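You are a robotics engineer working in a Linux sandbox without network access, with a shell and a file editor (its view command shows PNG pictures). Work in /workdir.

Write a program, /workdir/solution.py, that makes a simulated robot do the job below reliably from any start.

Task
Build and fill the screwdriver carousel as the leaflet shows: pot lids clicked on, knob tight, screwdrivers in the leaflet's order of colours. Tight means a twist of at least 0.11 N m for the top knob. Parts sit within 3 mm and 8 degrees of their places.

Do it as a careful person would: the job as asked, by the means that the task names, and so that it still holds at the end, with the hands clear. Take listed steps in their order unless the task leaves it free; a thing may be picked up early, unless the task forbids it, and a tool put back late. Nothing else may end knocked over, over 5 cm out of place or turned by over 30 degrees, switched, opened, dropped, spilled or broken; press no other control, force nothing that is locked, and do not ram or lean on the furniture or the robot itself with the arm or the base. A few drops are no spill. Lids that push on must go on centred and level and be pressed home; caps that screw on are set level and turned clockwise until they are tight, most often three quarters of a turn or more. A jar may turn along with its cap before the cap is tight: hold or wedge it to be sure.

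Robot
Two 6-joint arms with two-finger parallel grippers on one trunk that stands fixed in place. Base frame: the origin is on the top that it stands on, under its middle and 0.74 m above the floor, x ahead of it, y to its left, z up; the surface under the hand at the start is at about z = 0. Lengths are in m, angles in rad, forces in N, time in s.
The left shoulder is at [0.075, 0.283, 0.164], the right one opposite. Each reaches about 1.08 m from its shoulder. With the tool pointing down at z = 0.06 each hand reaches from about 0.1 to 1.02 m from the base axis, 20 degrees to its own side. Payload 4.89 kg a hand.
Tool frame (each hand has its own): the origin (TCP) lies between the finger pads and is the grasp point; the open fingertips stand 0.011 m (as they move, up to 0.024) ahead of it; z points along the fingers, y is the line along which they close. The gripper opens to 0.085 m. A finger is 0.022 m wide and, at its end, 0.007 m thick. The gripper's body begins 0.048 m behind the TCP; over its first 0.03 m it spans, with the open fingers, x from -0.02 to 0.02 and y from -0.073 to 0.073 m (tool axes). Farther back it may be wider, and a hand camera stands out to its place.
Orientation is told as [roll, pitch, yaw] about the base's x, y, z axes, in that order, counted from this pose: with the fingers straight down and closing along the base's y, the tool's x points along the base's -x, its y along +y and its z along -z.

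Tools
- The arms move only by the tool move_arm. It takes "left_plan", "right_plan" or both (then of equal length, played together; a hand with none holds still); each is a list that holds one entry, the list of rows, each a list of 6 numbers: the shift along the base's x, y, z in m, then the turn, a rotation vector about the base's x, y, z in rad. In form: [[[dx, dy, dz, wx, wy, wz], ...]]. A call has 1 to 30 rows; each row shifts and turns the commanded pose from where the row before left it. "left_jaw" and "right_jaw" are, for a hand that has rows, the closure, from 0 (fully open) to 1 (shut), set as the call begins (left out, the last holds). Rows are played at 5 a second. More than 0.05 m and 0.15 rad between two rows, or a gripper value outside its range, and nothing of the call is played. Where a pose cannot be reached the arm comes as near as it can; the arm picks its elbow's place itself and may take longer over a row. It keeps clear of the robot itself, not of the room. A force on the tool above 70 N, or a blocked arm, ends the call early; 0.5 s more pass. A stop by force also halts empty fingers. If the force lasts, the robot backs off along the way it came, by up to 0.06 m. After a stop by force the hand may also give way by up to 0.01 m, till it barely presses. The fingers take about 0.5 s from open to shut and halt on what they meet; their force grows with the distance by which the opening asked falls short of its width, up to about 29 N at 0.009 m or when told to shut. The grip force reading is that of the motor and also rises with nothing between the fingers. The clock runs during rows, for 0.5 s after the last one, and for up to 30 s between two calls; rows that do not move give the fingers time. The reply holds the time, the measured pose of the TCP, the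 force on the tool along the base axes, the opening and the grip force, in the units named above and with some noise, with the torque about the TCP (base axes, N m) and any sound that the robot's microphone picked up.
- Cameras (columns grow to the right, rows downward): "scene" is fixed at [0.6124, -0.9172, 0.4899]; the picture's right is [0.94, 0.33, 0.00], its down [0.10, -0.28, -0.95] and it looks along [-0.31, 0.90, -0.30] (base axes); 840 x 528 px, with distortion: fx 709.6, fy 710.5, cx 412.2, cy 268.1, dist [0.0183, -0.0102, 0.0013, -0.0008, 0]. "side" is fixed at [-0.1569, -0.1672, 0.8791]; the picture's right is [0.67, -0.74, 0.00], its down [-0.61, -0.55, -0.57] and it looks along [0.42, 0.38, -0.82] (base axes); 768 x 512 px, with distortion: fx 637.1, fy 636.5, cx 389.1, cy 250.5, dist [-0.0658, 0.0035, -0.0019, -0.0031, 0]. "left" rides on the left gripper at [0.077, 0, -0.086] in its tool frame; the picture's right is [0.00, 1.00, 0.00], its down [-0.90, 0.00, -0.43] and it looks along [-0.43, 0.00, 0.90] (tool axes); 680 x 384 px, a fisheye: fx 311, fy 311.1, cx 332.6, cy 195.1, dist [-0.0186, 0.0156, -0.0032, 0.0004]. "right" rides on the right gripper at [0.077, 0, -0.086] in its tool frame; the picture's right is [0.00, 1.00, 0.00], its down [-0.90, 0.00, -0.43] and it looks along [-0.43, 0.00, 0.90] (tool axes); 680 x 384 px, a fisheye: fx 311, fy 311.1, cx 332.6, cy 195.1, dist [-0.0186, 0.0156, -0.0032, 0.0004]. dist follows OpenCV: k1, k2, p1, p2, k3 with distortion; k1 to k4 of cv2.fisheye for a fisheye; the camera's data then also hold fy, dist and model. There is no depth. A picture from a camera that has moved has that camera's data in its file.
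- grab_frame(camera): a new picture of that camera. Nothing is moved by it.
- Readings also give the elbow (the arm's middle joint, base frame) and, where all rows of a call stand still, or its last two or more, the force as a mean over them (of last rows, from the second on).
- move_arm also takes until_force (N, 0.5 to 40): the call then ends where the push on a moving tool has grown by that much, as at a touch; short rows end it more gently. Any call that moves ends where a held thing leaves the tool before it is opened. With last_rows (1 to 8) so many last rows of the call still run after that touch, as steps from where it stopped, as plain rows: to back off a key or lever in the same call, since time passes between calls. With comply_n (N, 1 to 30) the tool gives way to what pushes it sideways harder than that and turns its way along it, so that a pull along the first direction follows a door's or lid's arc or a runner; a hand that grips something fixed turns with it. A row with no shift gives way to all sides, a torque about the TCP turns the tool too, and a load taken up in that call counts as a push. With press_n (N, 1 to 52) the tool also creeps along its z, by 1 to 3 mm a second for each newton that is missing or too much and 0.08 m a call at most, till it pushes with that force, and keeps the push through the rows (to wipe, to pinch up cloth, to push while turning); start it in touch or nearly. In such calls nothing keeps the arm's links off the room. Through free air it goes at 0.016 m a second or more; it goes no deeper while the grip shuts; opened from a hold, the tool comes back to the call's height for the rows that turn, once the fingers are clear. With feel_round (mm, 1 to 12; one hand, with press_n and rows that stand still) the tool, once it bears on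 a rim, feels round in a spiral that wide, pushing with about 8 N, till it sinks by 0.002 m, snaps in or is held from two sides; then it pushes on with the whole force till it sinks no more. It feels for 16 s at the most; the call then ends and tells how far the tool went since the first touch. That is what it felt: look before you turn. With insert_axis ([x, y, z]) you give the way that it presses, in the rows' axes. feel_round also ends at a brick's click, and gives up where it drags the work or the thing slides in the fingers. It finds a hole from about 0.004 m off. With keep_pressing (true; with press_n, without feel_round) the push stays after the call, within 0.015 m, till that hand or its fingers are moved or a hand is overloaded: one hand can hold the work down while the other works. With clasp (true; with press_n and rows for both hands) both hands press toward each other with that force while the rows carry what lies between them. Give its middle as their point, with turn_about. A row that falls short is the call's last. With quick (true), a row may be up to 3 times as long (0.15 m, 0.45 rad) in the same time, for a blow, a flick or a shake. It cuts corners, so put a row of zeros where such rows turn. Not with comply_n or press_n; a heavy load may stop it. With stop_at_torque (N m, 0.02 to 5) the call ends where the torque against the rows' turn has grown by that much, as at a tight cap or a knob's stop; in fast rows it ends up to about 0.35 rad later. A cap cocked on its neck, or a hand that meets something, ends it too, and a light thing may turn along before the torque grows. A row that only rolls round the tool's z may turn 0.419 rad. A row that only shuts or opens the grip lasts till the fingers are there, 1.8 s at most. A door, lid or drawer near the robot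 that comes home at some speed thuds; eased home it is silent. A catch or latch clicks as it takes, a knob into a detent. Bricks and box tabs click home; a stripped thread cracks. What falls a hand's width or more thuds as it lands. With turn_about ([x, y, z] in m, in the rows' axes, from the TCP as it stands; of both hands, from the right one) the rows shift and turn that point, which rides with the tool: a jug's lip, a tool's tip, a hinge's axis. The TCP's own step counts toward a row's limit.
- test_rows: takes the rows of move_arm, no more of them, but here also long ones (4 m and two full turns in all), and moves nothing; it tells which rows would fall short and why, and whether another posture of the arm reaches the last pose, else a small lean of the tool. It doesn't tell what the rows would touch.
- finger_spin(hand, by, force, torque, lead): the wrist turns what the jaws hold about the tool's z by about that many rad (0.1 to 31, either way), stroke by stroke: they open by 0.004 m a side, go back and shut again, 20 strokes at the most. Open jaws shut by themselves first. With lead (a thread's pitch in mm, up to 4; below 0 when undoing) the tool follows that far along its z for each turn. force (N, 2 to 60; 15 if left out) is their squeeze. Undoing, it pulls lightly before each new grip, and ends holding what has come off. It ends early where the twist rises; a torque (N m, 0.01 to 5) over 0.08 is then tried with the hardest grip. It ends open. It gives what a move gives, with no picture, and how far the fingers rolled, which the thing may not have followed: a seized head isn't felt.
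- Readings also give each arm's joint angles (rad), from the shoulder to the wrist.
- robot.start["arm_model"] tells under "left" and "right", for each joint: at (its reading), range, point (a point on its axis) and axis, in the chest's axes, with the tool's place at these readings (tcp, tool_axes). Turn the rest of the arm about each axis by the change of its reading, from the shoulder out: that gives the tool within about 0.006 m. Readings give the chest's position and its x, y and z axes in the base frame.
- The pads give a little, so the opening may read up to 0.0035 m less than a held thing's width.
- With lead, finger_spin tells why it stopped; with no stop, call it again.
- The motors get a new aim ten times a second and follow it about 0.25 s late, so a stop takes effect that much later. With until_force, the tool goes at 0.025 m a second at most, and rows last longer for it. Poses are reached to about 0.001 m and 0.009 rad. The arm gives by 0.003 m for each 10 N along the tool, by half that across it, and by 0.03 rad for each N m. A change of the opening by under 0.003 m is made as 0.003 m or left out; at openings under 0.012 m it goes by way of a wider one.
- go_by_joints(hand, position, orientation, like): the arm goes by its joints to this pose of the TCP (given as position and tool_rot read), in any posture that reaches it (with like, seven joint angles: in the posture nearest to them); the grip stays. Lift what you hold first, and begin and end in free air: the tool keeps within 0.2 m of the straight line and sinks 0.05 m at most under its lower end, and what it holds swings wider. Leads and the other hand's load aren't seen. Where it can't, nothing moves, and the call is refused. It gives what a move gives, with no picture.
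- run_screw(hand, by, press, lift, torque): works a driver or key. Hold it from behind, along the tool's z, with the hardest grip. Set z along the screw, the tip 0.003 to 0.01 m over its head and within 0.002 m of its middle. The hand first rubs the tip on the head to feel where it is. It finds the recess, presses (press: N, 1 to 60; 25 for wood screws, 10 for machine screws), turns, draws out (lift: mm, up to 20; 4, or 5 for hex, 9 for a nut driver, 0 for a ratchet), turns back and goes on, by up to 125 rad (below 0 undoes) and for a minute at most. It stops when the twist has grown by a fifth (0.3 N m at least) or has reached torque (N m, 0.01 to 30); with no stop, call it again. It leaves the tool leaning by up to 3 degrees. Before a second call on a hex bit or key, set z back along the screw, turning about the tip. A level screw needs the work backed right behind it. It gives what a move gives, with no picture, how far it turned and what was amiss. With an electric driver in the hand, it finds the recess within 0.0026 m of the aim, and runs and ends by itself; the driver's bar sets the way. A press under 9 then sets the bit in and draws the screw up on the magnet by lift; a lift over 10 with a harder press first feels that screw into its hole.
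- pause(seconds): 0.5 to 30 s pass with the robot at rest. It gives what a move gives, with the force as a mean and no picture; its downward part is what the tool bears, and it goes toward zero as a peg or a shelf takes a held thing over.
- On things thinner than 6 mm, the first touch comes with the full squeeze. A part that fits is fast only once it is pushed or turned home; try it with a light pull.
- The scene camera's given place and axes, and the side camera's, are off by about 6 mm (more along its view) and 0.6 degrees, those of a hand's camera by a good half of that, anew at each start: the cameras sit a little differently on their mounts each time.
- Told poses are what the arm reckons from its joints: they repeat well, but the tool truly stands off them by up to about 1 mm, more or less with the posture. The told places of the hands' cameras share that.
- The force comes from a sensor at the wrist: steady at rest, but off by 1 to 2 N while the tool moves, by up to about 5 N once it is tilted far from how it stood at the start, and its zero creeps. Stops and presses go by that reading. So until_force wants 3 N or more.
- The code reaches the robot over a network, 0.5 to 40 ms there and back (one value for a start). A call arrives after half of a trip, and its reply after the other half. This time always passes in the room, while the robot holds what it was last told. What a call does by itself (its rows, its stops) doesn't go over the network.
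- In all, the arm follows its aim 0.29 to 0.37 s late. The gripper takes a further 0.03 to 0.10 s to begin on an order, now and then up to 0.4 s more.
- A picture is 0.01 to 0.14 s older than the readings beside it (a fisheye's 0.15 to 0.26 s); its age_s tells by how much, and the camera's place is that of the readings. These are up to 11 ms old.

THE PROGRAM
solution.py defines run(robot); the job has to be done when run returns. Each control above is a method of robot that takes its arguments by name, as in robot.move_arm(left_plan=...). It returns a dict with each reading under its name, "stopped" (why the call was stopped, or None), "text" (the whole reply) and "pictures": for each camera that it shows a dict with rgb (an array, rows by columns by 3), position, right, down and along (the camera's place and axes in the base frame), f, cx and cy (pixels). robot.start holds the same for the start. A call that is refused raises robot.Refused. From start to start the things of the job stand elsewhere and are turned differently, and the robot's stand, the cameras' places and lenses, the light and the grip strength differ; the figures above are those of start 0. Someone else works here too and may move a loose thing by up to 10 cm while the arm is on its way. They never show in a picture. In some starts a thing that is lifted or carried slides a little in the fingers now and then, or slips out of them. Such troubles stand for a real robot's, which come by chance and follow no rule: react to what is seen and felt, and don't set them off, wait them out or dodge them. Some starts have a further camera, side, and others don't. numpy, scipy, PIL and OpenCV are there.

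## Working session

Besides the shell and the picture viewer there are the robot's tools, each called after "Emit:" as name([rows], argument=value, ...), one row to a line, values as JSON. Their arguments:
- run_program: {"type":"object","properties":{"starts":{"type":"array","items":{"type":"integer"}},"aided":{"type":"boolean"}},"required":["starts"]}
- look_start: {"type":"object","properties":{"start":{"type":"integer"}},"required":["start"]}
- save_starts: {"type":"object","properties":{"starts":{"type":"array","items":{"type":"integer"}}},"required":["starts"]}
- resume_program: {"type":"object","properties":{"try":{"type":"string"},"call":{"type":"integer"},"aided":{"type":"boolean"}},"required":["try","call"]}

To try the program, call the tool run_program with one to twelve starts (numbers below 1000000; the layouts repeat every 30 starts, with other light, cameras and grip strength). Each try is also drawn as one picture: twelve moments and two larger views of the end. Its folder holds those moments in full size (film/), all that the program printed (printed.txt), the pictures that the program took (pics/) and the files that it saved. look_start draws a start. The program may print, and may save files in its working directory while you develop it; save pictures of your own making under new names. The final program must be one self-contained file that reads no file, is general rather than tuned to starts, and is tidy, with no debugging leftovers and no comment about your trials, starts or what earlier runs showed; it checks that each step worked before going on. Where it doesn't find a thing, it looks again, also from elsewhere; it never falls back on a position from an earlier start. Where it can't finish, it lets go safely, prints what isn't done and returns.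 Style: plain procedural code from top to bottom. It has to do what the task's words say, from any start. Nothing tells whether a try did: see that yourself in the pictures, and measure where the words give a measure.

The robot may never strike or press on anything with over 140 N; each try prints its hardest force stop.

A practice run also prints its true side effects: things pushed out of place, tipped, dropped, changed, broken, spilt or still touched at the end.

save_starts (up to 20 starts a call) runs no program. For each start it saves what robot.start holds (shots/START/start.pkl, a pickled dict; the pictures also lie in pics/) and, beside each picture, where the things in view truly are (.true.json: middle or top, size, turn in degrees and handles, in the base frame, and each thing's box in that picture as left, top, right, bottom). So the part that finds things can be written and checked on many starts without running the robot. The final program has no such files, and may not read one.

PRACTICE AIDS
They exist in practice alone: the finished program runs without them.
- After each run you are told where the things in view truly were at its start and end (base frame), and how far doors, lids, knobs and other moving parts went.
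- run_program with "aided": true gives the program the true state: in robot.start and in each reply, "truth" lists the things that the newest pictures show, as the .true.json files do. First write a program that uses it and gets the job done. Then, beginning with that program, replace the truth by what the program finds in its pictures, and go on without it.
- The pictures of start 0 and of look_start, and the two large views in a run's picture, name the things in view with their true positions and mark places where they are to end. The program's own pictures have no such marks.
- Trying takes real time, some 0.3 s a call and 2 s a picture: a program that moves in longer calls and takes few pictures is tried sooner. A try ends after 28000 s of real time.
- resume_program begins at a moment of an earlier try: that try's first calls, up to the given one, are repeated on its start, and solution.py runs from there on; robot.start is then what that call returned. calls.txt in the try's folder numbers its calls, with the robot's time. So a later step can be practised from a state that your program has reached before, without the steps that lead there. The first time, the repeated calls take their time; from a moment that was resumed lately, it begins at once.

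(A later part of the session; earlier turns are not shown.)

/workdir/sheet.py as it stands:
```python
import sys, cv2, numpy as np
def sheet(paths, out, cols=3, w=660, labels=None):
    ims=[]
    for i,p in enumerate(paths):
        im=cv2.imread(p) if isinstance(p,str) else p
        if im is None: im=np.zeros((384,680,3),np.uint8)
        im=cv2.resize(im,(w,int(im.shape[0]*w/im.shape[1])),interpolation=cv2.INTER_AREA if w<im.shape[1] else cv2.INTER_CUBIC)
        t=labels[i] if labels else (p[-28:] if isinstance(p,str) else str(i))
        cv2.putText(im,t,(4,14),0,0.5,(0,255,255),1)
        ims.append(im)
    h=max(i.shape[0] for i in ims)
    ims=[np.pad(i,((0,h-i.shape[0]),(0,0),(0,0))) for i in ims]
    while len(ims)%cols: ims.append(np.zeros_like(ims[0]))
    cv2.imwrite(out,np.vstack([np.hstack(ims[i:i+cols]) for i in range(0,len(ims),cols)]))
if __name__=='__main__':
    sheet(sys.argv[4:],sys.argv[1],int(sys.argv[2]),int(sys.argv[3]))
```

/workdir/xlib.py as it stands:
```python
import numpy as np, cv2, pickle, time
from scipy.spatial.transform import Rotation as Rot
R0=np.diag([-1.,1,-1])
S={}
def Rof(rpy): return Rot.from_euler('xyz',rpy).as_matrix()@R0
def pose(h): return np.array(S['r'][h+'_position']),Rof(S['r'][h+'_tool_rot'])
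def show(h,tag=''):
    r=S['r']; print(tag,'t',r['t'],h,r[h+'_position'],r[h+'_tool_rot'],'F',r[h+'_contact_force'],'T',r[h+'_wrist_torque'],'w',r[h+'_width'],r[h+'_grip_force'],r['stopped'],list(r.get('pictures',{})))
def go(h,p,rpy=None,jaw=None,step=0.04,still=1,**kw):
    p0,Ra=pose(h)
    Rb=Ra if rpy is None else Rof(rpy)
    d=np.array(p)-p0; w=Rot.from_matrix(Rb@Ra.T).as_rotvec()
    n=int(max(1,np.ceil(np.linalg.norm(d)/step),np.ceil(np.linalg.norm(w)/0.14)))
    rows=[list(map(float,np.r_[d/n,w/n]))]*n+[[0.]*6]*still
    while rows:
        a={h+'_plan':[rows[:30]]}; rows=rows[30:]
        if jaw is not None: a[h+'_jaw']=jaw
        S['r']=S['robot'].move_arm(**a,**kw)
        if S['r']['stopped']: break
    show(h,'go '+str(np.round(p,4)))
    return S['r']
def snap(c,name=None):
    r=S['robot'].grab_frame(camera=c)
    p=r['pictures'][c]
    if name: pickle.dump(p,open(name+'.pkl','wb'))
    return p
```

View /workdir/v/a.png

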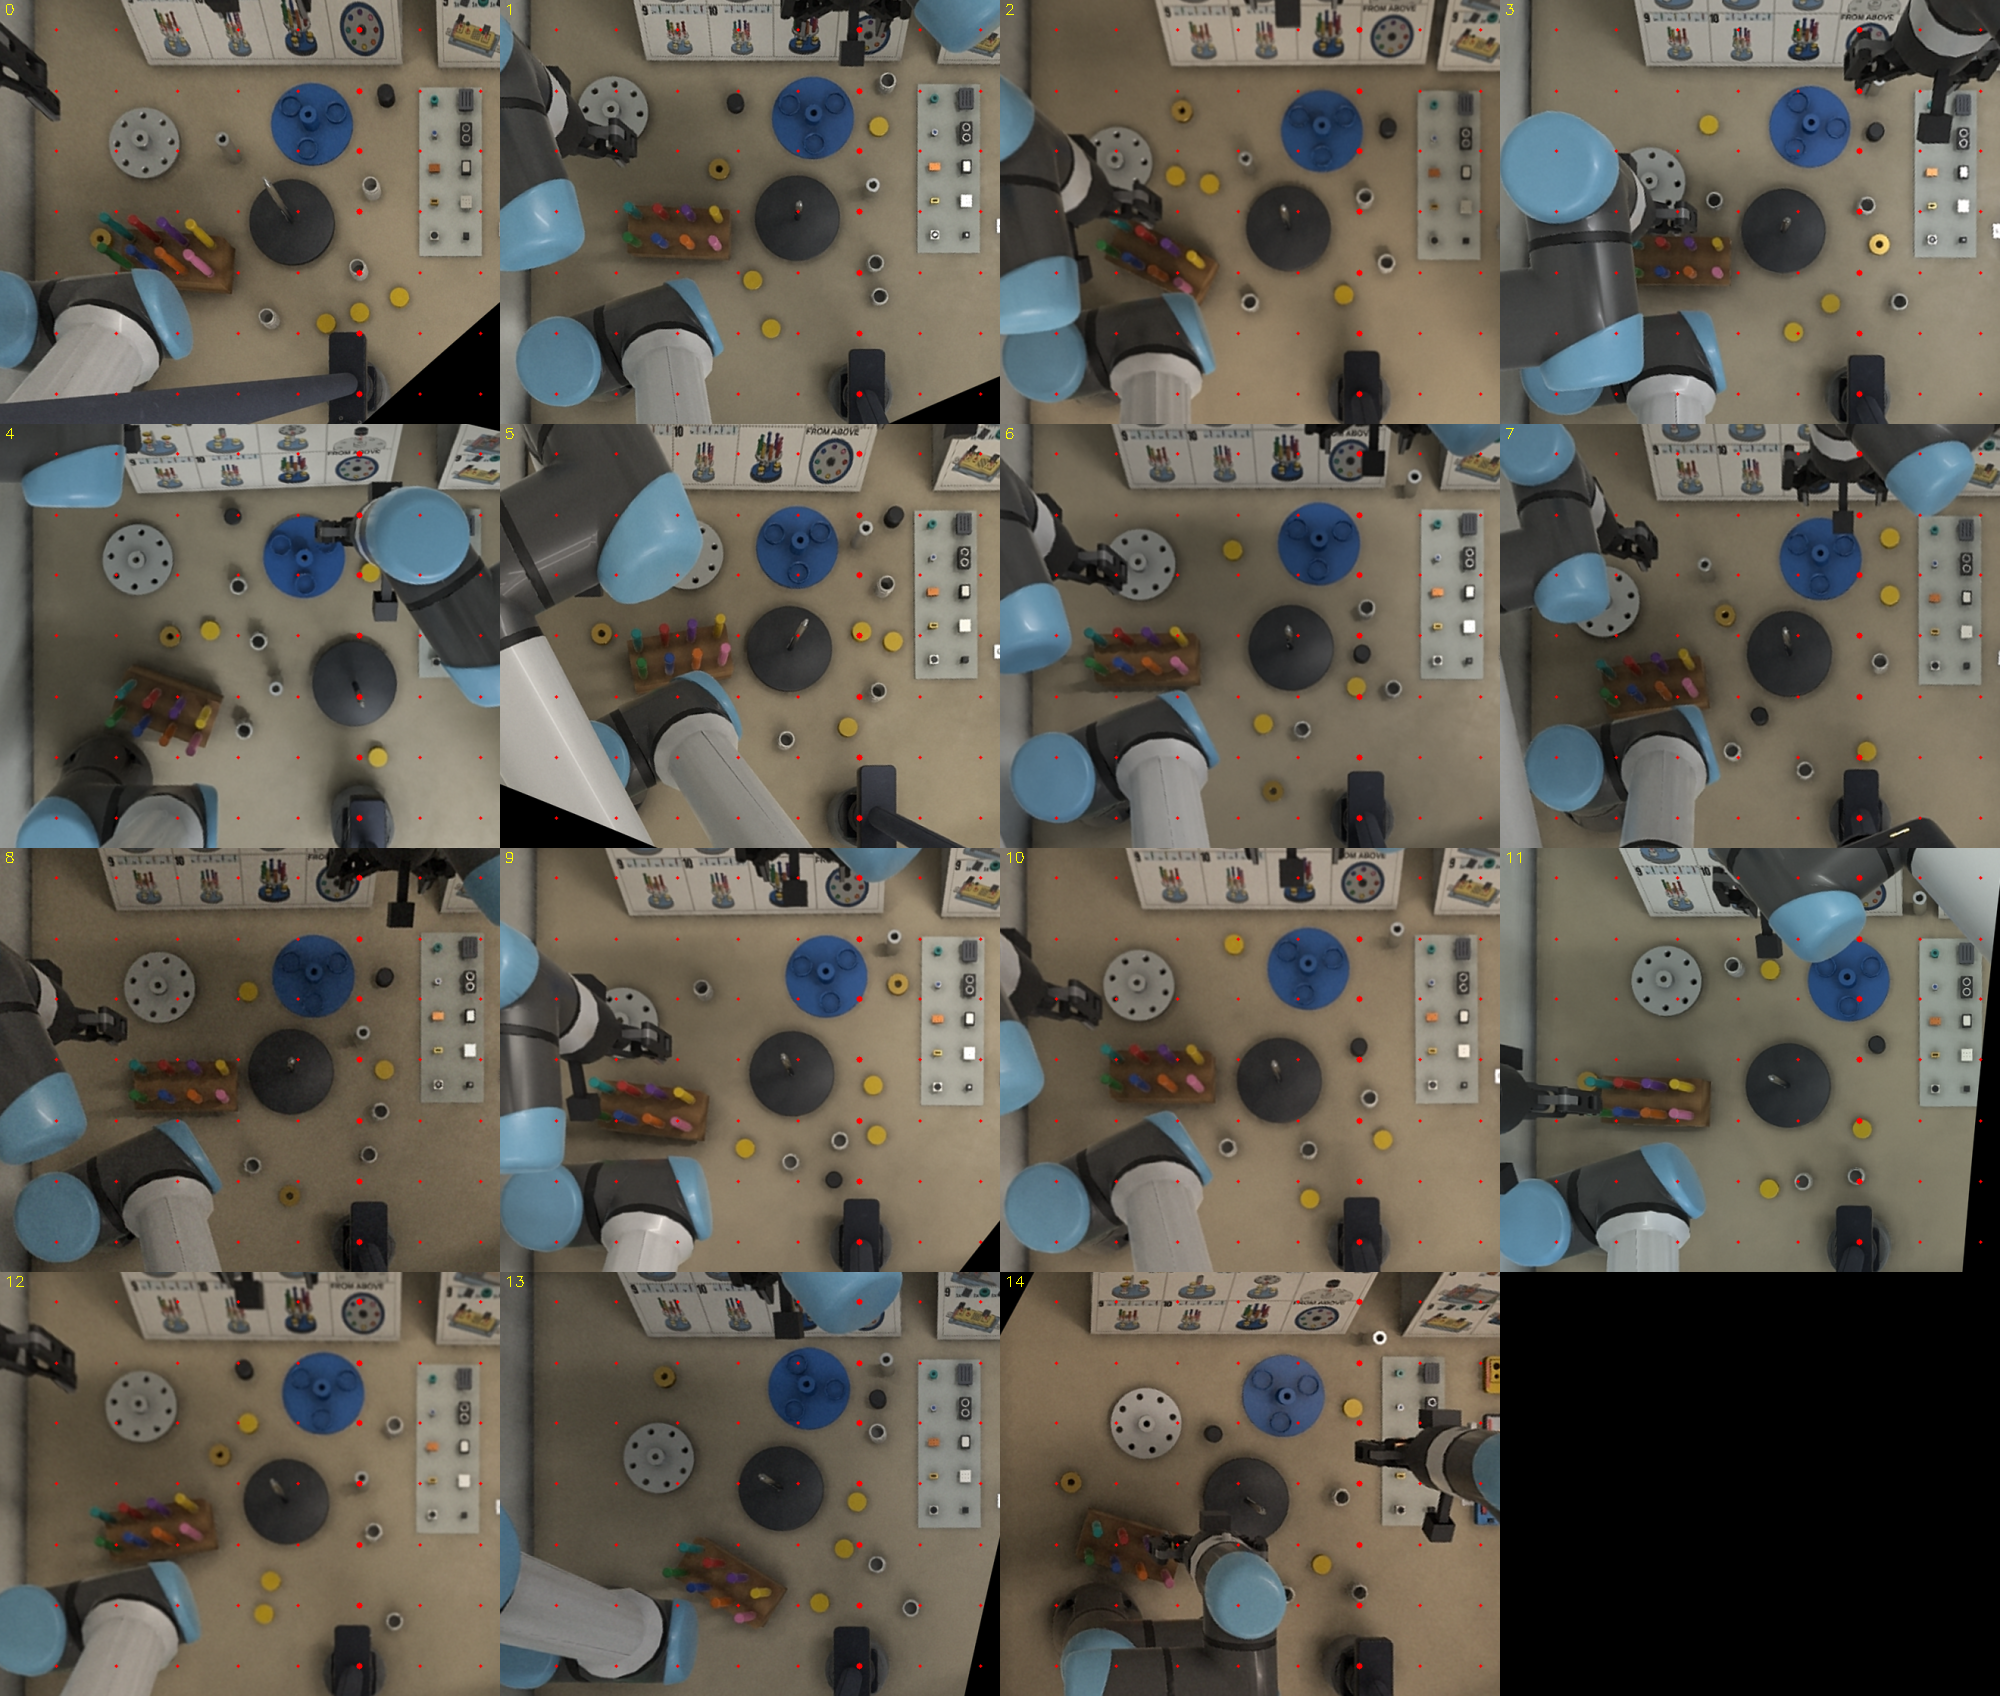

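View /workdir/v/b.png

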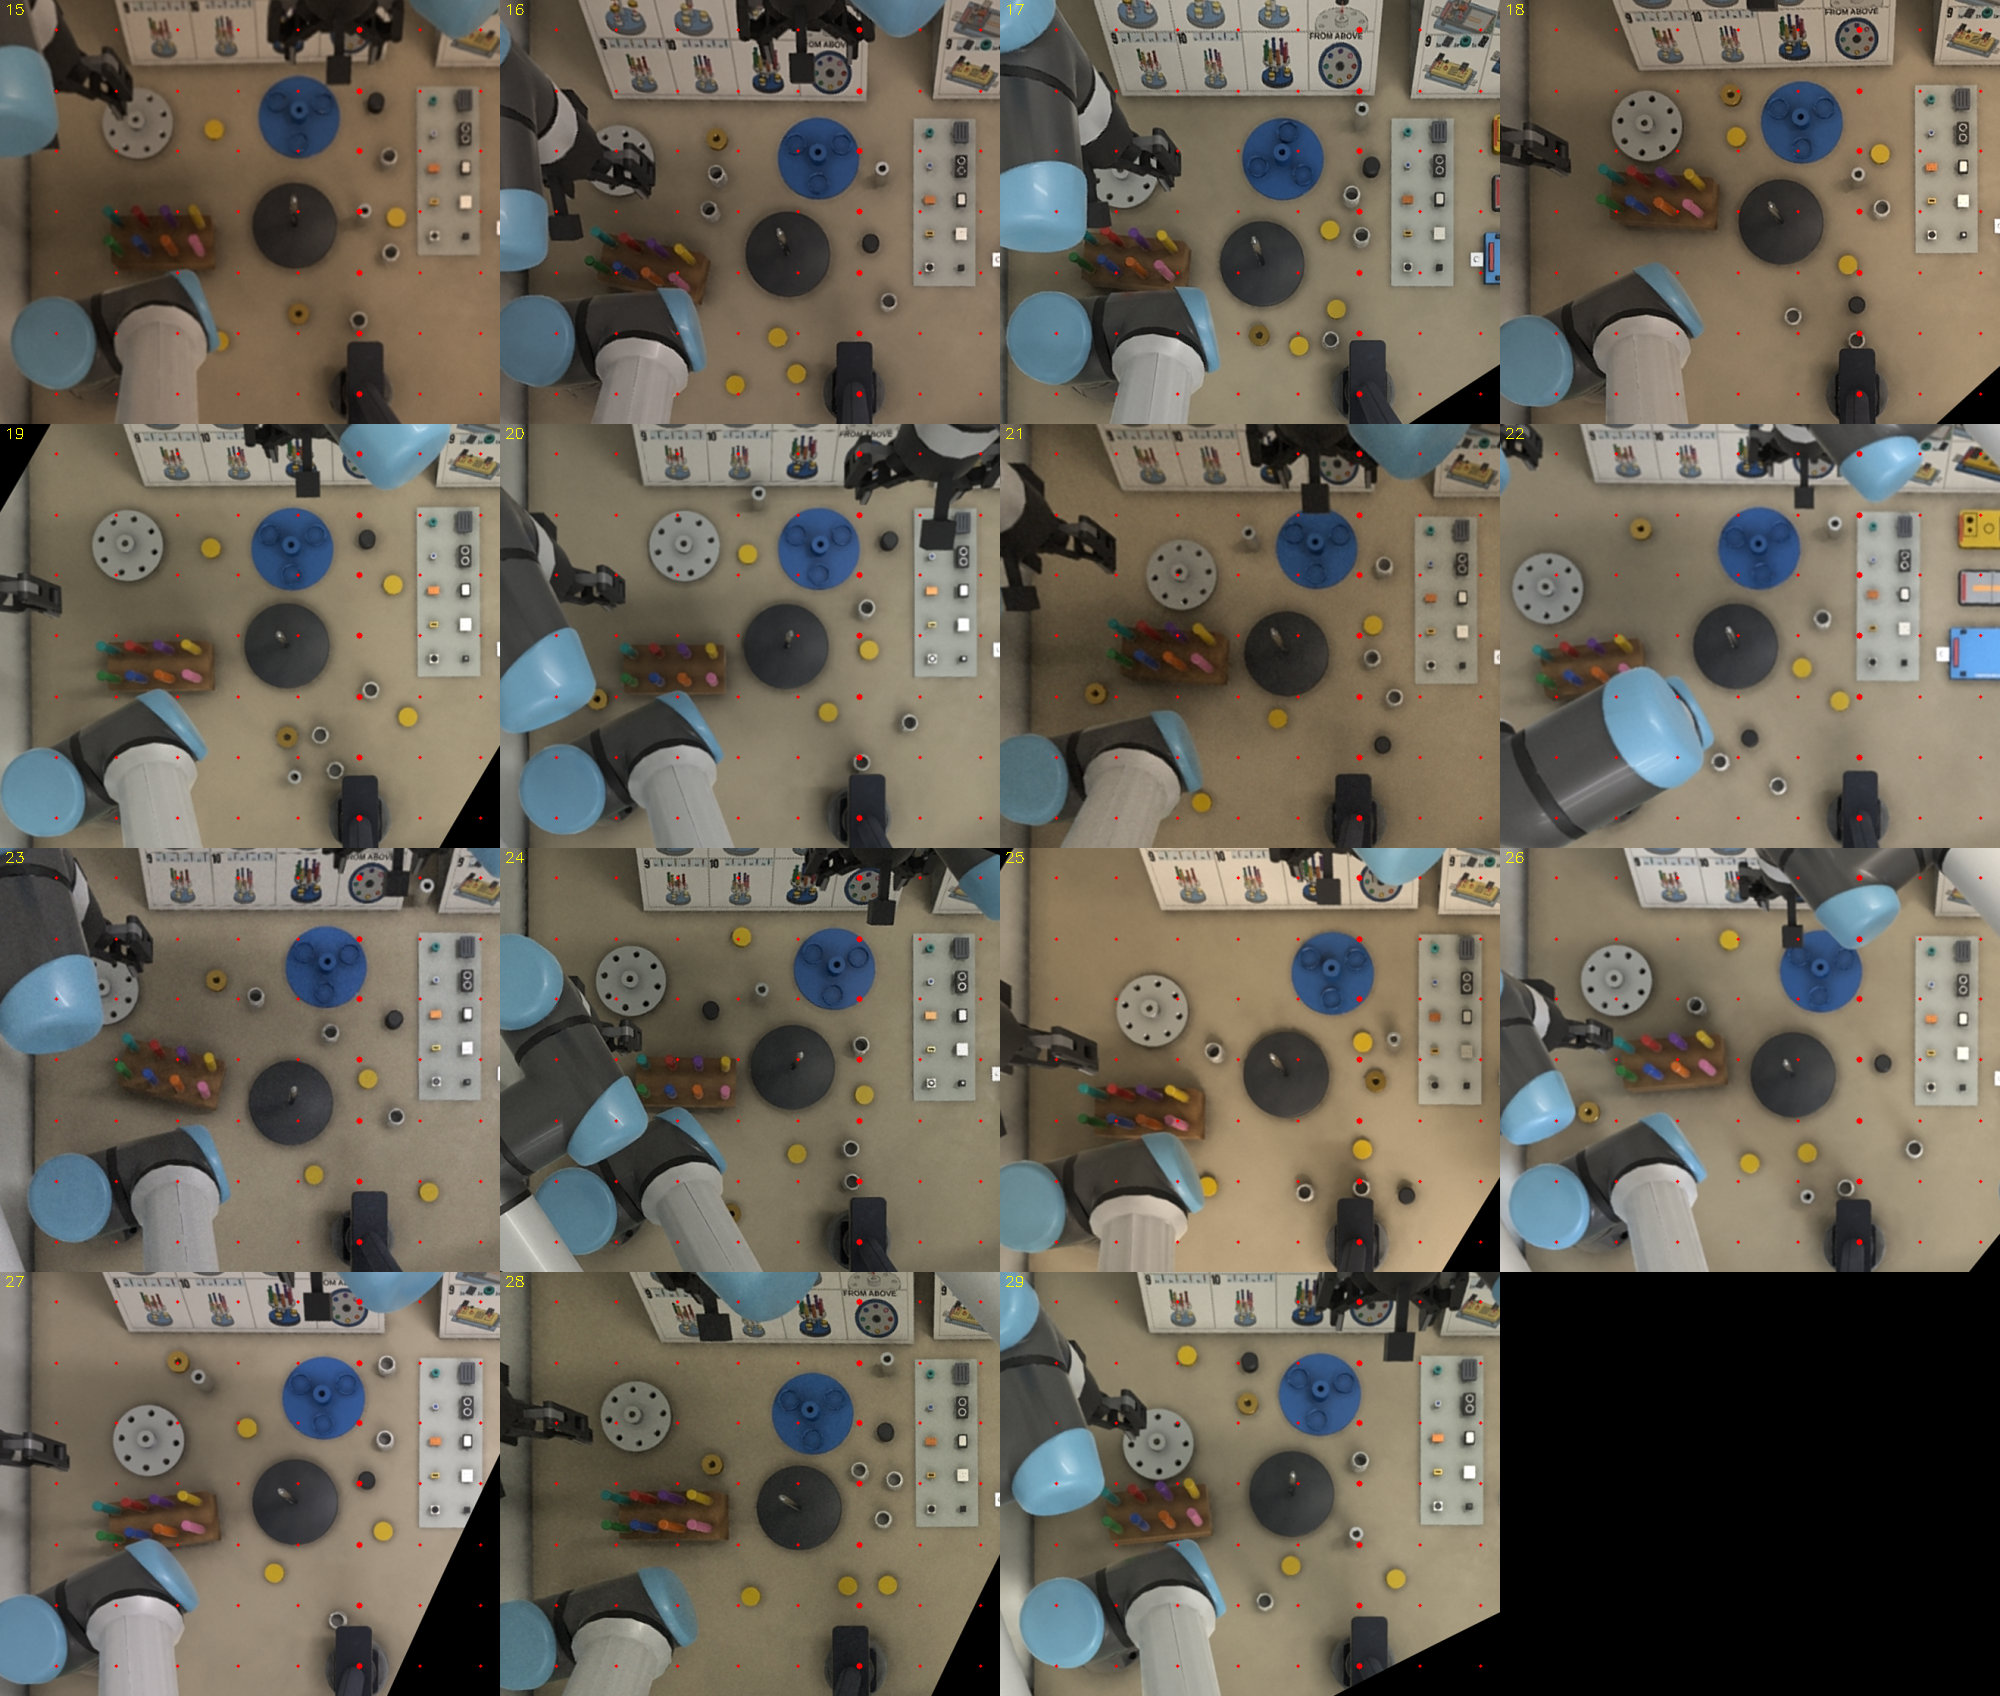

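```bash
cd /workdir; cat > kin.py <<'E'
import numpy as np, pickle
from scipy.spatial.transform import Rotation as Rot
def fk(m,q):
    T=np.eye(4); pts=[];axs=[]
    for i in range(7):
        p=np.array(m['point'][i]);a=np.array(m['axis'][i])
        pts.append(T[:3,:3]@p+T[:3,3]); axs.append(T[:3,:3]@a)
        if not a.any(): continue
        R=Rot.from_rotvec(a/np.linalg.norm(a)*(q[i]-m['at'][i])).as_matrix()
        A=np.eye(4);A[:3,:3]=R;A[:3,3]=p-R@p
        T=T@A
    return T[:3,:3]@np.array(m['tcp'])+T[:3,3], T[:3,:3]@np.array(m['tool_axes']).T, np.array(pts),np.array(axs)
if __name__=='__main__':
    np.set_printoptions(precision=4,suppress=True)
    for s in (0,4,22):
      st=pickle.load(open(f'shots/{s}/start.pkl','rb'))
      for h in ('left','right'):
        p,R,pts,axs=fk(st['arm_model'][h],[0,0,0,np.pi/2,np.pi/2,np.pi/2,0])
        print(s,h,p,R.round(3).tolist()); 
        if s==0: print(np.c_[pts,axs])
E
python3 kin.py; python3 sheet.py v/a.png 3 660 shots/{7,9,4,13,22,16}/pics/000_side.png shots/{7,24,23,16,17,22}/pics/000_scene.png
```

```text
0 left [0.5521 0.286  0.1831] [[-1.0, -0.0, 0.0], [-0.0, 1.0, -0.0], [-0.0, -0.0, -1.0]]
[[ 0.06    0.42    0.      0.      0.     -1.    ]
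 [ 0.06    0.282   0.     -0.      1.      0.    ]
 [ 0.06    0.282   0.      0.      0.      0.    ]
 [ 0.06    0.413   0.4251 -0.      1.     -0.    ]
 [ 0.452   0.413   0.4251  0.     -1.      0.    ]
 [ 0.452   0.286   0.4251  1.      0.      0.0001]
 [ 0.5521  0.286   0.3252 -0.0001  0.0001  1.    ]]
0 right [ 0.552  -0.286   0.1829] [[-1.0, 0.0, -0.0], [0.0, 1.0, -0.0], [0.0, -0.0, -1.0]]
[[ 0.06   -0.42    0.      0.      0.      1.    ]
 [ 0.06   -0.2819  0.      0.0001  1.      0.    ]
 [ 0.06   -0.2819  0.      0.      0.      0.    ]
 [ 0.06   -0.413   0.425   0.0001  1.      0.    ]
 [ 0.452  -0.4129  0.425  -0.0001 -1.     -0.    ]
 [ 0.4521 -0.286   0.425  -1.      0.0001 -0.    ]
 [ 0.552  -0.286   0.325  -0.     -0.0001 -1.    ]]
4 left [0.5519 0.2859 0.1829] [[-1.0, 0.0, -0.0], [0.0, 1.0, 0.0], [0.0, 0.0, -1.0]]
4 right [ 0.552  -0.2859  0.183 ] [[-1.0, 0.0, 0.0], [0.0, 1.0, -0.0], [-0.0, -0.0, -1.0]]
22 left [0.552  0.286  0.1829] [[-1.0, -0.0, -0.0], [-0.0, 1.0, 0.0], [0.0, 0.0, -1.0]]
22 right [ 0.552 -0.286  0.183] [[-1.0, -0.0, 0.0], [-0.0, 1.0, 0.0], [-0.0, 0.0, -1.0]]
```

View /workdir/v/a.png

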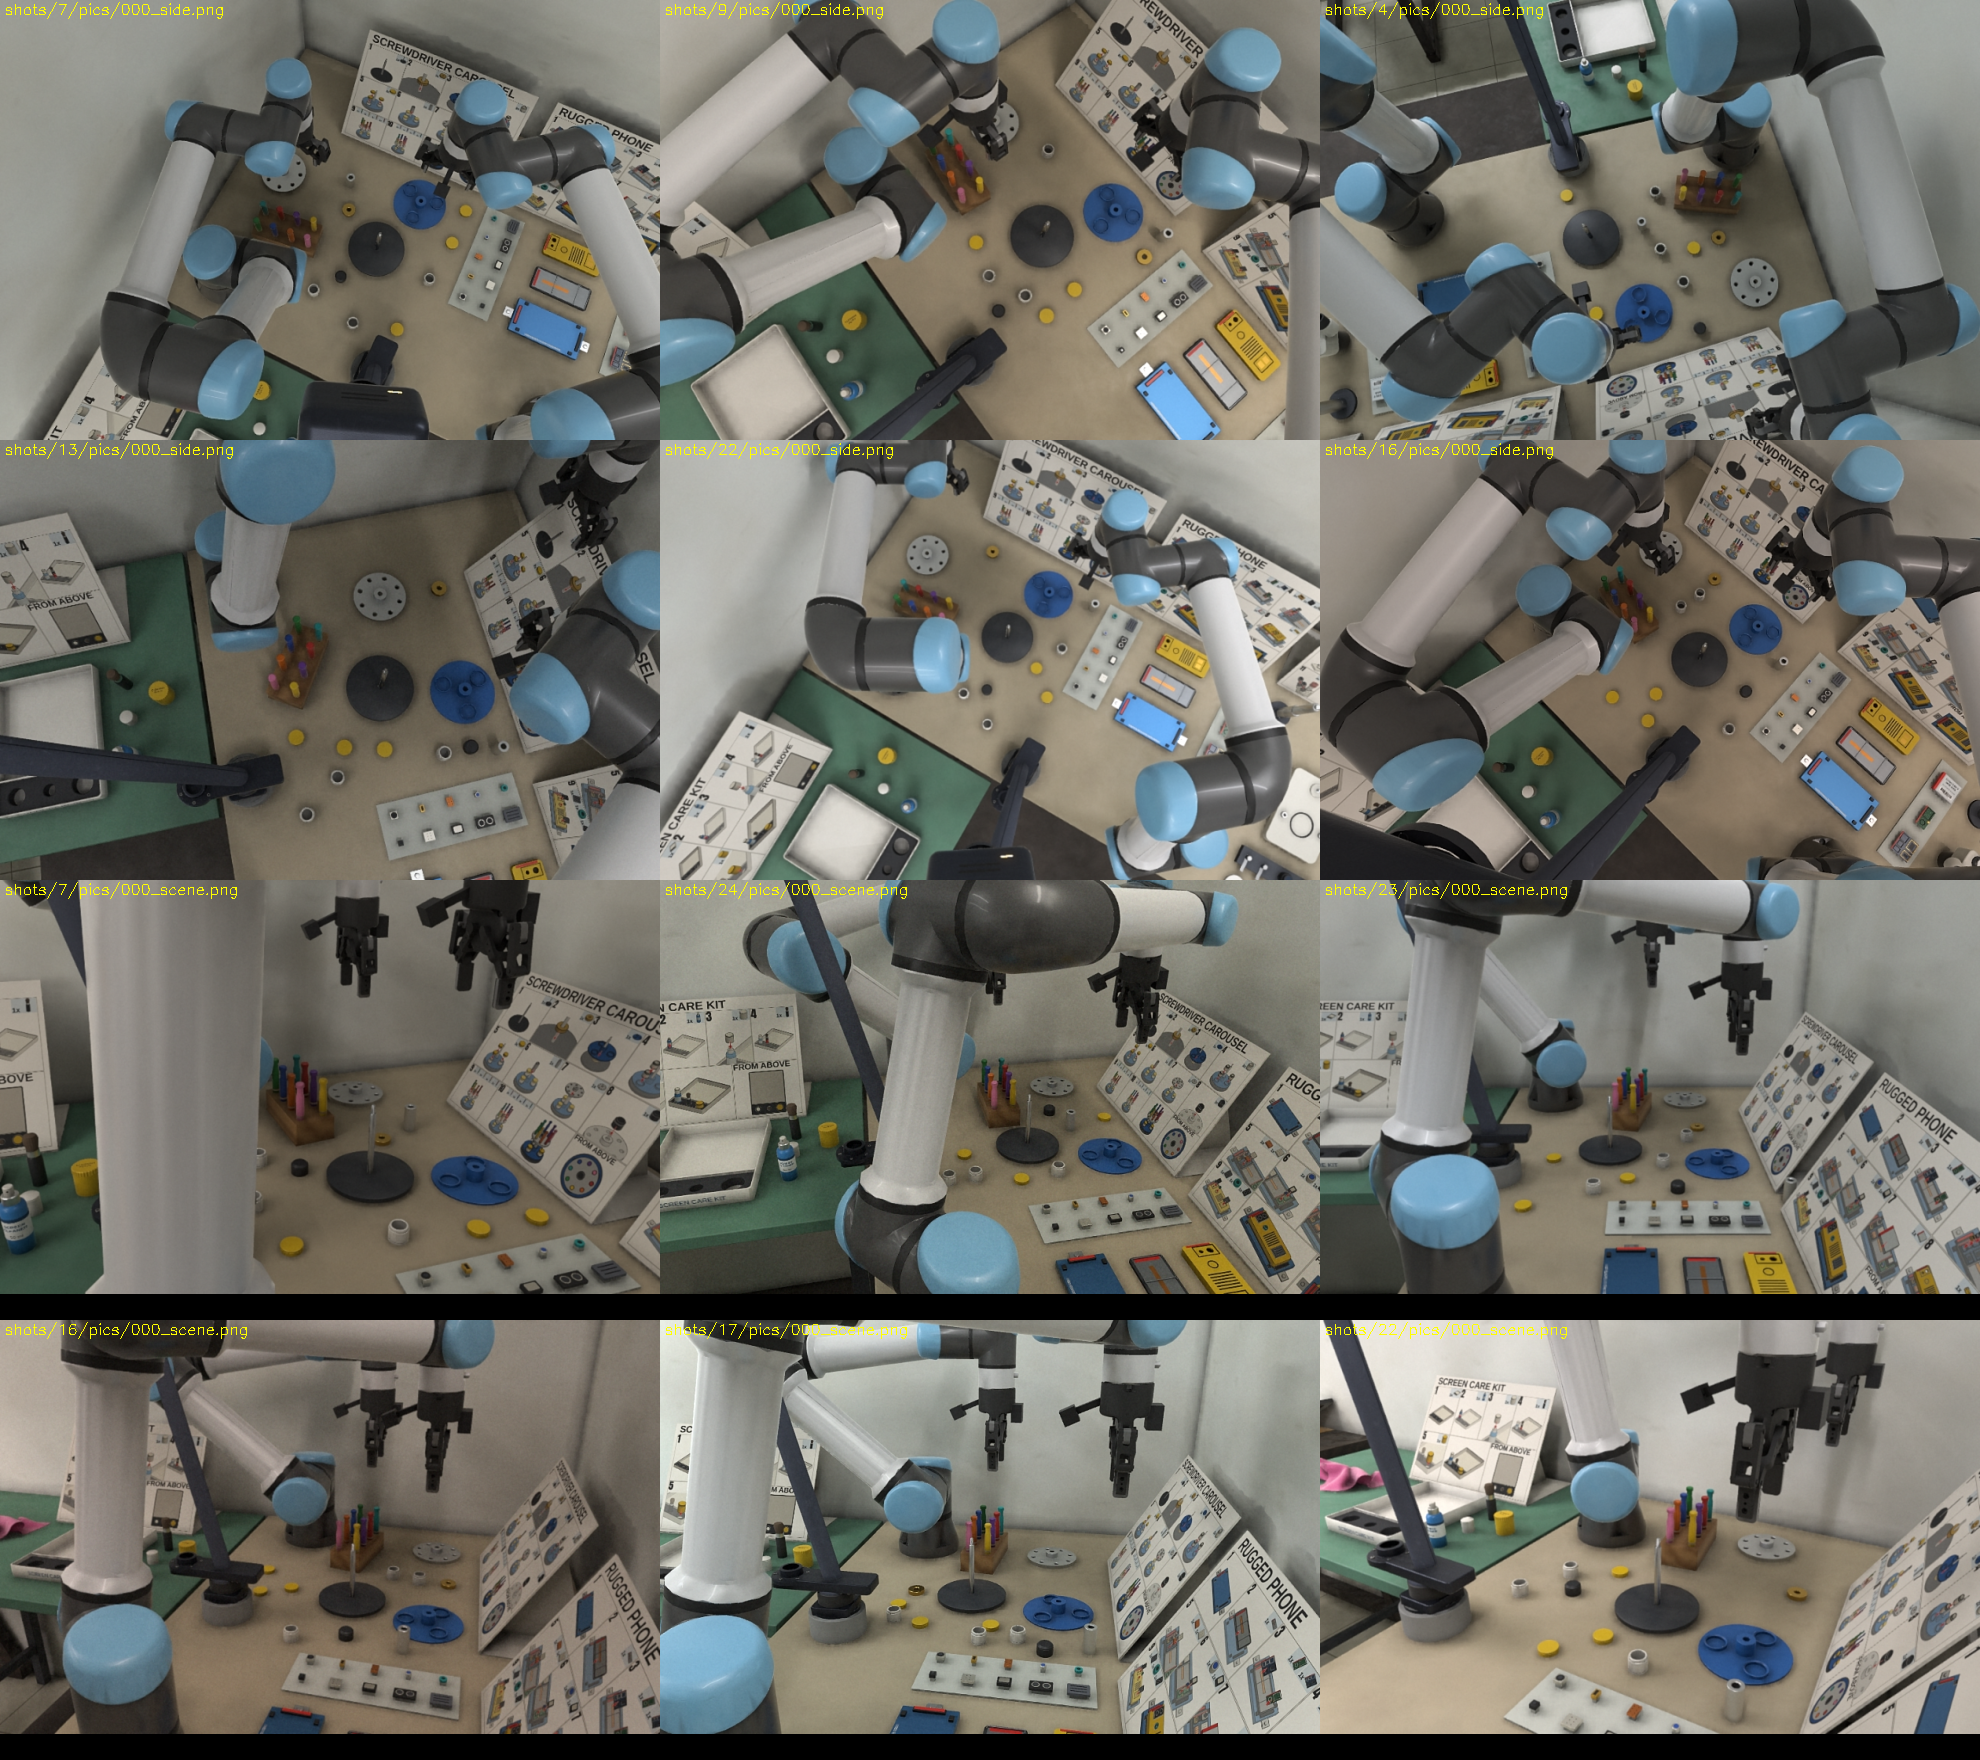

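```bash
cd /workdir; cat >> xlib.py <<'E'
def fk(h,q):
    m=S['robot'].start['arm_model'][h]
    T=np.eye(4)
    for i in range(7):
        p=np.array(m['point'][i]);a=np.array(m['axis'][i])
        if not a.any(): continue
        R=Rot.from_rotvec(a/np.linalg.norm(a)*(q[i]-m['at'][i])).as_matrix()
        A=np.eye(4);A[:3,:3]=R;A[:3,3]=p-R@p
        T=T@A
    return T[:3,:3]@np.array(m['tcp'])+T[:3,3]+[0,0,0.164], T[:3,:3]@np.array(m['tool_axes']).T
def joints(h,q1):
    q0=np.array(S['r'][h+'_joint angles']); q1=np.array(q1,float)
    n=int(np.ceil(np.abs(q1-q0).max()/0.06))
    P=[fk(h,q0+(q1-q0)*t) for t in np.linspace(0,1,n+1)]
    rows=[list(map(float,np.r_[b[0]-a[0],Rot.from_matrix(b[1]@a[1].T).as_rotvec()])) for a,b in zip(P,P[1:])]
    while rows:
        S['r']=S['robot'].move_arm(**{h+'_plan':[rows[:30]]}); rows=rows[30:]
        print(S['r'][h+'_joint angles'],[l for l in S['r']['text'].split('\n') if ': [' not in l and 'width' not in l and 'grip_f' not in l])
    show(h)
def park():
    joints('left',[0,0,0,0.4,0.4,np.pi/2,0])
    joints('left',[1.2,0,0,0.3,0.3,np.pi/2,0])
def rpy_of(R): return Rot.from_matrix(R@R0.T).as_euler('xyz')
def lean(az,tilt):
    return Rot.from_euler('z',az).as_matrix()@Rot.from_euler('y',-tilt).as_matrix()@R0
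E
cat xlib.py > solution.py; cat >> solution.py <<'E'
def run(robot):
    S['robot']=robot; S['r']=robot.start
    park()
    go('right',[0.35,0.1,0.3],[0,0,0])
    for d in ([0,0,0],[0,0,0],[0.0003,0,0],[0.0003,0,0],[0.0003,0,0],[-0.0003,0,0],[-0.0003,0,0],[0,0.0005,0],[0,0.0005,0],[0,-0.0005,0],[0,0,0.0005],[0,0,-0.0005],[0,0,0]):
        S['r']=robot.move_arm(right_plan=[[d+[0,0,0],[0]*6]]); show('right',str(d))
    for w in ([0.004,0,0],[0.004,0,0],[-0.004,0,0],[0,0.004,0],[0,0.004,0],[0,-0.004,0],[0,0,0]):
        S['r']=robot.move_arm(right_plan=[[[0,0,0]+w,[0]*6]]); show('right',str(w))
    def view(name,p,az,tilt,back):
        R=lean(np.radians(az),np.radians(tilt))
        t=np.array(p)-R[:,2]*back+R[:,0]*(0.012+back*0.3)
        go('right',[t[0],t[1],0.2],rpy_of(R),still=0)
        go('right',t,rpy_of(R),still=2)
        snap('right',name)
        go('right',[t[0],t[1],0.2],rpy_of(R),still=0)
    view('tt_a',[0.45,0.08,0.02],90,0,0.05)
    view('tt_b',[0.45,0.08,0.02],90,30,0.05)
    view('knob_a',[0.49,-0.04,0.01],0,0,0.04)
    view('knob_b',[0.49,-0.04,0.01],0,30,0.04)
    view('pot_a',[0.338,-0.02,0.012],90,0,0.04)
    view('pot_b',[0.338,-0.02,0.012],90,30,0.04)
    view('lid_a',[0.158,-0.065,0.005],90,0,0.035)
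    view('lid_b',[0.158,-0.065,0.005],90,32,0.035)
    view('sp_a',[0.284,0.112,0.125],90,0,0.035)
    view('sp_b',[0.284,0.112,0.125],90,45,0.03)
    view('sp_c',[0.284,0.112,0.125],0,0,0.035)
    view('foot',[0.284,0.112,0.02],90,20,0.16)
    view('col_a',[0.395,0.209,0.04],90,0,0.04)
    view('col_b',[0.395,0.209,0.035],90,25,0.045)
    view('disc_a',[0.416,0.356,0.015],90,0,0.05)
    view('disc_b',[0.416,0.356,0.015],60,25,0.05)
    view('sd_a',[0.229,0.227,0.1],90,0,0.05)
    view('sd_b',[0.236,0.311,0.08],150,35,0.08)
    R=lean(np.radians(135),np.radians(15)); go('right',[0.28,0.41,0.2],rpy_of(R)); go('right',[0.285,0.41,0.05],rpy_of(R)); snap('right','brg'); go('right',[0.28,0.41,0.2],rpy_of(R))
E
```

```text
(no output)
```

Emit:
run_program(starts=[0])

```text
start 0: the program ran to its end; ended at 133 s after 99 calls; force stops 0; side effects: none; picture: runs/004_start0/film.png
truly, at the start (base frame, m): carousel foot middle [0.284, 0.112, 0.066], turned -91.0 degrees; thrust bearing middle [0.257, 0.428, 0.005], turned -68.0 degrees; lower turntable middle [0.45, 0.08, 0.013], turned -98.0 degrees; screw pot middle [0.204, 0.001, 0.012], turned -152.0 degrees; screw pot middle [0.124, 0.148, 0.012], turned 164.0 degrees; screw pot middle [0.338, -0.02, 0.012], turned 102.0 degrees; column middle [0.395, 0.209, 0.025], turned -65.0 degrees; holder disc middle [0.416, 0.356, 0.01], turned 137.0 degrees; red screwdriver middle [0.236, 0.311, 0.06], turned -94.0 degrees; orange screwdriver middle [0.189, 0.272, 0.06], turned -94.0 degrees; yellow screwdriver middle [0.229, 0.227, 0.06], turned -94.0 degrees; green screwdriver middle [0.195, 0.356, 0.06], turned -94.0 degrees; teal screwdriver middle [0.239, 0.352, 0.06], turned -94.0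 degrees; blue screwdriver middle [0.192, 0.314, 0.06], turned -94.0 degrees; purple screwdriver middle [0.232, 0.269, 0.06], turned -94.0 degrees; pink screwdriver middle [0.185, 0.23, 0.06], turned -94.0 degrees
truly, at the end (base frame, m): carousel foot middle [0.284, 0.112, 0.066], turned -91.0 degrees; thrust bearing middle [0.257, 0.428, 0.005], turned -68.0 degrees; lower turntable middle [0.45, 0.08, 0.013], turned -98.0 degrees; screw pot middle [0.204, 0.001, 0.012], turned -152.0 degrees; screw pot middle [0.124, 0.148, 0.012], turned 164.0 degrees; screw pot middle [0.338, -0.02, 0.012], turned 102.0 degrees; column middle [0.395, 0.209, 0.025], turned -65.0 degrees; holder disc middle [0.416, 0.356, 0.01], turned 137.0 degrees; red screwdriver middle [0.234, 0.31, 0.06], turned -94.0 degrees; orange screwdriver middle [0.188, 0.271, 0.06], turned -94.0 degrees; yellow screwdriver middle [0.229, 0.226, 0.06], turned -94.0 degrees; green screwdriver middle [0.194, 0.355, 0.06], turned -94.0 degrees; teal screwdriver middle [0.237, 0.351, 0.06], turned -94.0 degrees; blue screwdriver middle [0.191, 0.313, 0.06], turned -94.0 degrees; purple screwdriver middle [0.231, 0.268, 0.06], turned -94.0 degrees; pink screwdriver middle [0.185, 0.229, 0.06], turned -94.0 degrees
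65 ] t 106.0 right [0.3952, 0.1661, 0.0643] [0.002, -0.431, 1.567] F [-0.5, 0.5, -0.3] T [-0.07, -0.05, 0.0] w 0.0851 0.0 None []
go [0.395  0.1669 0.2   ] t 107.5 right [0.3955, 0.1671, 0.2002] [0.0, -0.443, 1.576] F [-0.7, 0.3, -0.5] T [-0.03, -0.08, -0.04] w 0.0851 0.1 None []
go [0.416 0.329 0.2  ] t 109.3 right [0.4162, 0.3295, 0.1995] [0.0, 0.002, 1.569] F [0.6, 0.0, -0.1] T [0.0, 0.09, 0.01] w 0.0851 0.1 None []
go [0.416 0.329 0.065] t 111.1 right [0.4158, 0.3291, 0.0656] [0.0, 0.0, 1.567] F [0.1, -0.2, 0.2] T [0.02, 0.01, 0.01] w 0.0851 0.1 None []
go [0.416 0.329 0.2  ] t 112.7 right [0.4158, 0.329, 0.2002] [-0.002, -0.003, 1.576] F [-0.6, 0.1, -0.3] T [-0.02, -0.08, 0.01] w 0.0851 0.0 None []
go [0.3932 0.3165 0.2   ] t 114.3 right [0.3929, 0.3159, 0.2009] [0.005, -0.438, 1.044] F [0.0, 0.0, -0.1] T [-0.01, 0.02, 0.04] w 0.0851 0.0 None []
go [0.3932 0.3165 0.0489] t 116.2 right [0.3936, 0.3175, 0.0482] [-0.002, -0.431, 1.047] F [0.0, -0.1, 0.2] T [-0.03, 0.03, 0.07] w 0.0851 0.0 None []
go [0.3932 0.3165 0.2   ] t 117.7 right [0.3928, 0.3162, 0.2004] [-0.002, -0.435, 1.047] F [-0.2, -0.4, -0.6] T [0.05, -0.02, 0.02] w 0.0851 0.0 None []
go [0.229 0.2   0.2  ] t 119.5 right [0.2296, 0.1995, 0.1997] [-0.004, -0.005, 1.576] F [-0.1, 0.3, 0.3] T [-0.03, 0.0, 0.01] w 0.0851 0.2 None []
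go [0.229 0.2   0.15 ] t 121.0 right [0.2292, 0.2007, 0.15] [0.007, -0.002, 1.567] F [-0.2, -0.2, 0.2] T [0.01, -0.02, 0.03] w 0.0851 0.1 None []
go [0.229 0.2   0.2  ] t 122.4 right [0.2283, 0.2002, 0.1999] [-0.005, 0.002, 1.576] F [-0.1, -0.4, 0.0] T [0.05, -0.01, 0.01] w 0.0851 0.0 None []
go [0.3013 0.2733 0.2   ] t 125.0 right [0.3014, 0.2731, 0.2004] [0.0, -0.611, 2.622] F [-1.3, 0.5, -0.8] T [0.0, -0.08, -0.04] w 0.0851 0.1 None []
go [0.3013 0.2733 0.1249] t 126.5 right [0.3015, 0.2729, 0.1241] [0.005, -0.609, 2.609] F [-0.7, 0.1, -0.1] T [0.01, -0.05, -0.02] w 0.0851 0.0 None []
go [0.3013 0.2733 0.2   ] t 127.6 right [0.3014, 0.2736, 0.2009] [0.002, -0.609, 2.62] F [-1.6, 0.3, -0.8] T [0.01, -0.12, -0.08] w 0.0851 0.1 None []
go [0.28 0.41 0.2 ] t 129.3 right [0.2796, 0.4099, 0.1996] [0.002, -0.263, 2.353] F [-0.7, 0.4, 0.0] T [-0.05, -0.09, -0.01] w 0.0851 0.0 None []
go [0.285 0.41  0.05 ] t 131.0 right [0.2849, 0.409, 0.0493] [0.023, -0.256, 2.351] F [-0.3, 0.9, 3.5] T [-0.11, -0.03, -0.05] w 0.0858 0.6 None []
go [0.28 0.41 0.2 ] t 132.7 right [0.28, 0.4111, 0.2007] [-0.028, -0.265, 2.365] F [-0.3, 0.3, -0.5] T [-0.04, -0.01, -0.01] w 0.0851 0.0 None []
```

```bash
cd /workdir; head -30 runs/004_start0/printed.txt | cut -c1-200; python3 - <<'E'
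from geo import *
from sheet import sheet
d='runs/004_start0/'
names='tt_a tt_b knob_a knob_b pot_a pot_b lid_a lid_b sp_a sp_b sp_c foot col_a col_b disc_a disc_b sd_a sd_b brg'.split()
ims=[pickle.load(open(d+n+'.pkl','rb'))['rgb'][::-1,::-1,::-1].copy() for n in names]
sheet(ims,'v/a.png',3,666,labels=names)
E
```

```text
[0.002, -0.002, 0.0, 0.403, 0.403, 1.573, 0.002] ['t: 6.3']
 t 6.3 left [0.3129, 0.2859, 0.7075] [0.002, 0.001, 0.0] F [-0.2, 0.1, -0.8] T [0.0, -0.04, 0.01] w 0.0851 0.1 None []
[1.201, 0.003, 0.0, 0.297, 0.297, 1.573, -0.002] ['t: 11.2']
 t 11.2 left [0.0137, 0.1701, 0.721] [0.002, 0.004, -1.201] F [0.2, 0.3, -0.5] T [-0.04, 0.01, 0.0] w 0.0851 0.0 None []
go [0.35 0.1  0.3 ] t 12.4 right [0.3495, 0.1, 0.2997] [0.0, -0.002, 0.0] F [0.4, -0.2, 0.0] T [0.02, 0.05, 0.0] w 0.0851 0.0 None []
[0, 0, 0] t 13.5 right [0.3496, 0.0999, 0.2998] [0.002, -0.002, 0.0] F [0.3, -0.3, -0.3] T [0.03, 0.04, 0.01] w 0.0851 0.0 None []
[0, 0, 0] t 14.5 right [0.3496, 0.0999, 0.2997] [0.002, -0.002, 0.0] F [0.1, -0.5, -0.1] T [0.06, 0.02, 0.0] w 0.0851 0.0 None []
[0.0003, 0, 0] t 15.6 right [0.3496, 0.0999, 0.2997] [0.002, -0.002, 0.0] F [0.0, -0.1, 0.1] T [0.01, 0.0, 0.0] w 0.0851 0.0 None []
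[0.0003, 0, 0] t 16.6 right [0.3507, 0.1001, 0.2996] [0.002, -0.002, 0.0] F [-0.1, 0.0, 0.1] T [-0.02, -0.02, 0.01] w 0.0851 0.0 None []
[0.0003, 0, 0] t 17.7 right [0.3507, 0.1001, 0.2996] [0.002, -0.002, 0.0] F [0.1, -0.1, 0.2] T [0.01, -0.01, 0.01] w 0.0851 0.0 None []
[-0.0003, 0, 0] t 18.8 right [0.3507, 0.1001, 0.2996] [0.002, -0.002, 0.0] F [0.1, -0.3, -0.2] T [0.03, 0.01, 0.01] w 0.0851 0.1 None []
[-0.0003, 0, 0] t 19.8 right [0.3507, 0.1001, 0.2996] [0.002, -0.002, 0.0] F [0.2, 0.2, 0.0] T [-0.04, 0.03, 0.01] w 0.0851 0.1 None []
[0, 0.0005, 0] t 20.9 right [0.3507, 0.1001, 0.2996] [0.002, -0.002, 0.0] F [0.1, 0.4, 0.1] T [-0.07, 0.01, 0.01] w 0.0851 0.0 None []
[0, 0.0005, 0] t 21.9 right [0.3504, 0.1014, 0.2996] [0.002, -0.002, 0.0] F [-0.1, 0.1, 0.1] T [-0.02, -0.03, 0.01] w 0.0851 0.0 None []
[0, -0.0005, 0] t 23.0 right [0.3504, 0.1013, 0.2997] [0.002, -0.002, 0.0] F [0.3, 0.1, 0.5] T [-0.02, 0.04, 0.01] w 0.0851 0.0 None []
[0, 0, 0.0005] t 24.1 right [0.3506, 0.1002, 0.3004] [0.002, -0.002, 0.0] F [-0.1, -0.1, 0.2] T [0.01, -0.02, 0.01] w 0.0851 0.0 None []
[0, 0, -0.0005] t 25.1 right [0.3506, 0.1003, 0.2994] [0.002, -0.002, 0.0] F [-0.2, -0.4, -0.2] T [0.05, -0.04, 0.01] w 0.0851 0.1 None []
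[0, 0, 0] t 26.2 right [0.3506, 0.1003, 0.2994] [0.002, -0.002, 0.0] F [-0.1, -0.2, -0.3] T [0.03, -0.02, 0.01] w 0.0851 0.2 None []
[0.004, 0, 0] t 27.2 right [0.3506, 0.1003, 0.2994] [0.002, -0.002, 0.0] F [0.1, -0.2, -0.2] T [0.02, 0.02, 0.01] w 0.0851 0.0 None []
[0.004, 0, 0] t 28.3 right [0.3506, 0.1002, 0.2994] [0.008, 0.001, 0.0] F [0.0, -0.4, -0.2] T [0.05, 0.01, 0.01] w 0.0851 0.0 None []
[-0.004, 0, 0] t 29.4 right [0.3506, 0.1002, 0.2994] [0.002, -0.002, 0.0] F [0.0, -0.5, -0.1] T [0.06, 0.0, 0.01] w 0.0851 0.0 None []
[0, 0.004, 0] t 30.4 right [0.3506, 0.1003, 0.2994] [0.002, -0.002, 0.0] F [-0.3, -0.8, -0.2] T [0.1, -0.03, 0.01] w 0.0851 0.1 None []
[0, 0.004, 0] t 31.5 right [0.3508, 0.1002, 0.2994] [0.007, 0.01, 0.0] F [0.4, 0.0, -0.1] T [-0.02, 0.05, 0.01] w 0.0851 0.1 None []
[0, -0.004, 0] t 32.5 right [0.3508, 0.1002, 0.2994] [0.007, 0.01, 0.0] F [0.2, 0.2, 0.3] T [-0.05, 0.02, 0.01] w 0.0851 0.0 None []
[0, 0, 0] t 33.6 right [0.3508, 0.1002, 0.2994] [0.007, 0.01, 0.0] F [0.1, 0.1, 0.1] T [-0.02, 0.01, 0.01] w 0.0851 0.1 None []
go [0.45  0.053 0.2  ] t 36.6 right [0.4499, 0.0537, 0.2006] [0.0, -0.007, 1.568] F [-0.3, 0.0, 0.3] T [-0.02, -0.04, 0.0] w 0.0851 0.1 None []
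go [0.45  0.053 0.07 ] t 38.5 right [0.4498, 0.0527, 0.0699] [-0.004, 0.0, 1.574] F [0.2, 0.3, 0.3] T [-0.06, 0.03, 0.03] w 0.0851 0.0 None []
go [0.45  0.053 0.2  ] t 40.0 right [0.4502, 0.0526, 0.2001] [0.0, 0.0, 1.566] F [-0.2, 0.4, -0.1] T [-0.06, -0.02, 0.0] w 0.0851 0.0 None []
go [0.45   0.0316 0.2   ] t 41.5 right [0.4497, 0.0325, 0.2] [-0.007, -0.522, 1.578] F [-0.7, 0.6, 0.0] T [-0.11, -0.07, -0.03] w 0.0851 0.1 None []
go [0.45   0.0316 0.0498] t 43.3 right [0.4506, 0.0319, 0.0501] [0.004, -0.525, 1.567] F [-0.8, 0.2, -0.2] T [-0.04, -0.09, -0.03] w 0.0851 0.2 None []
```

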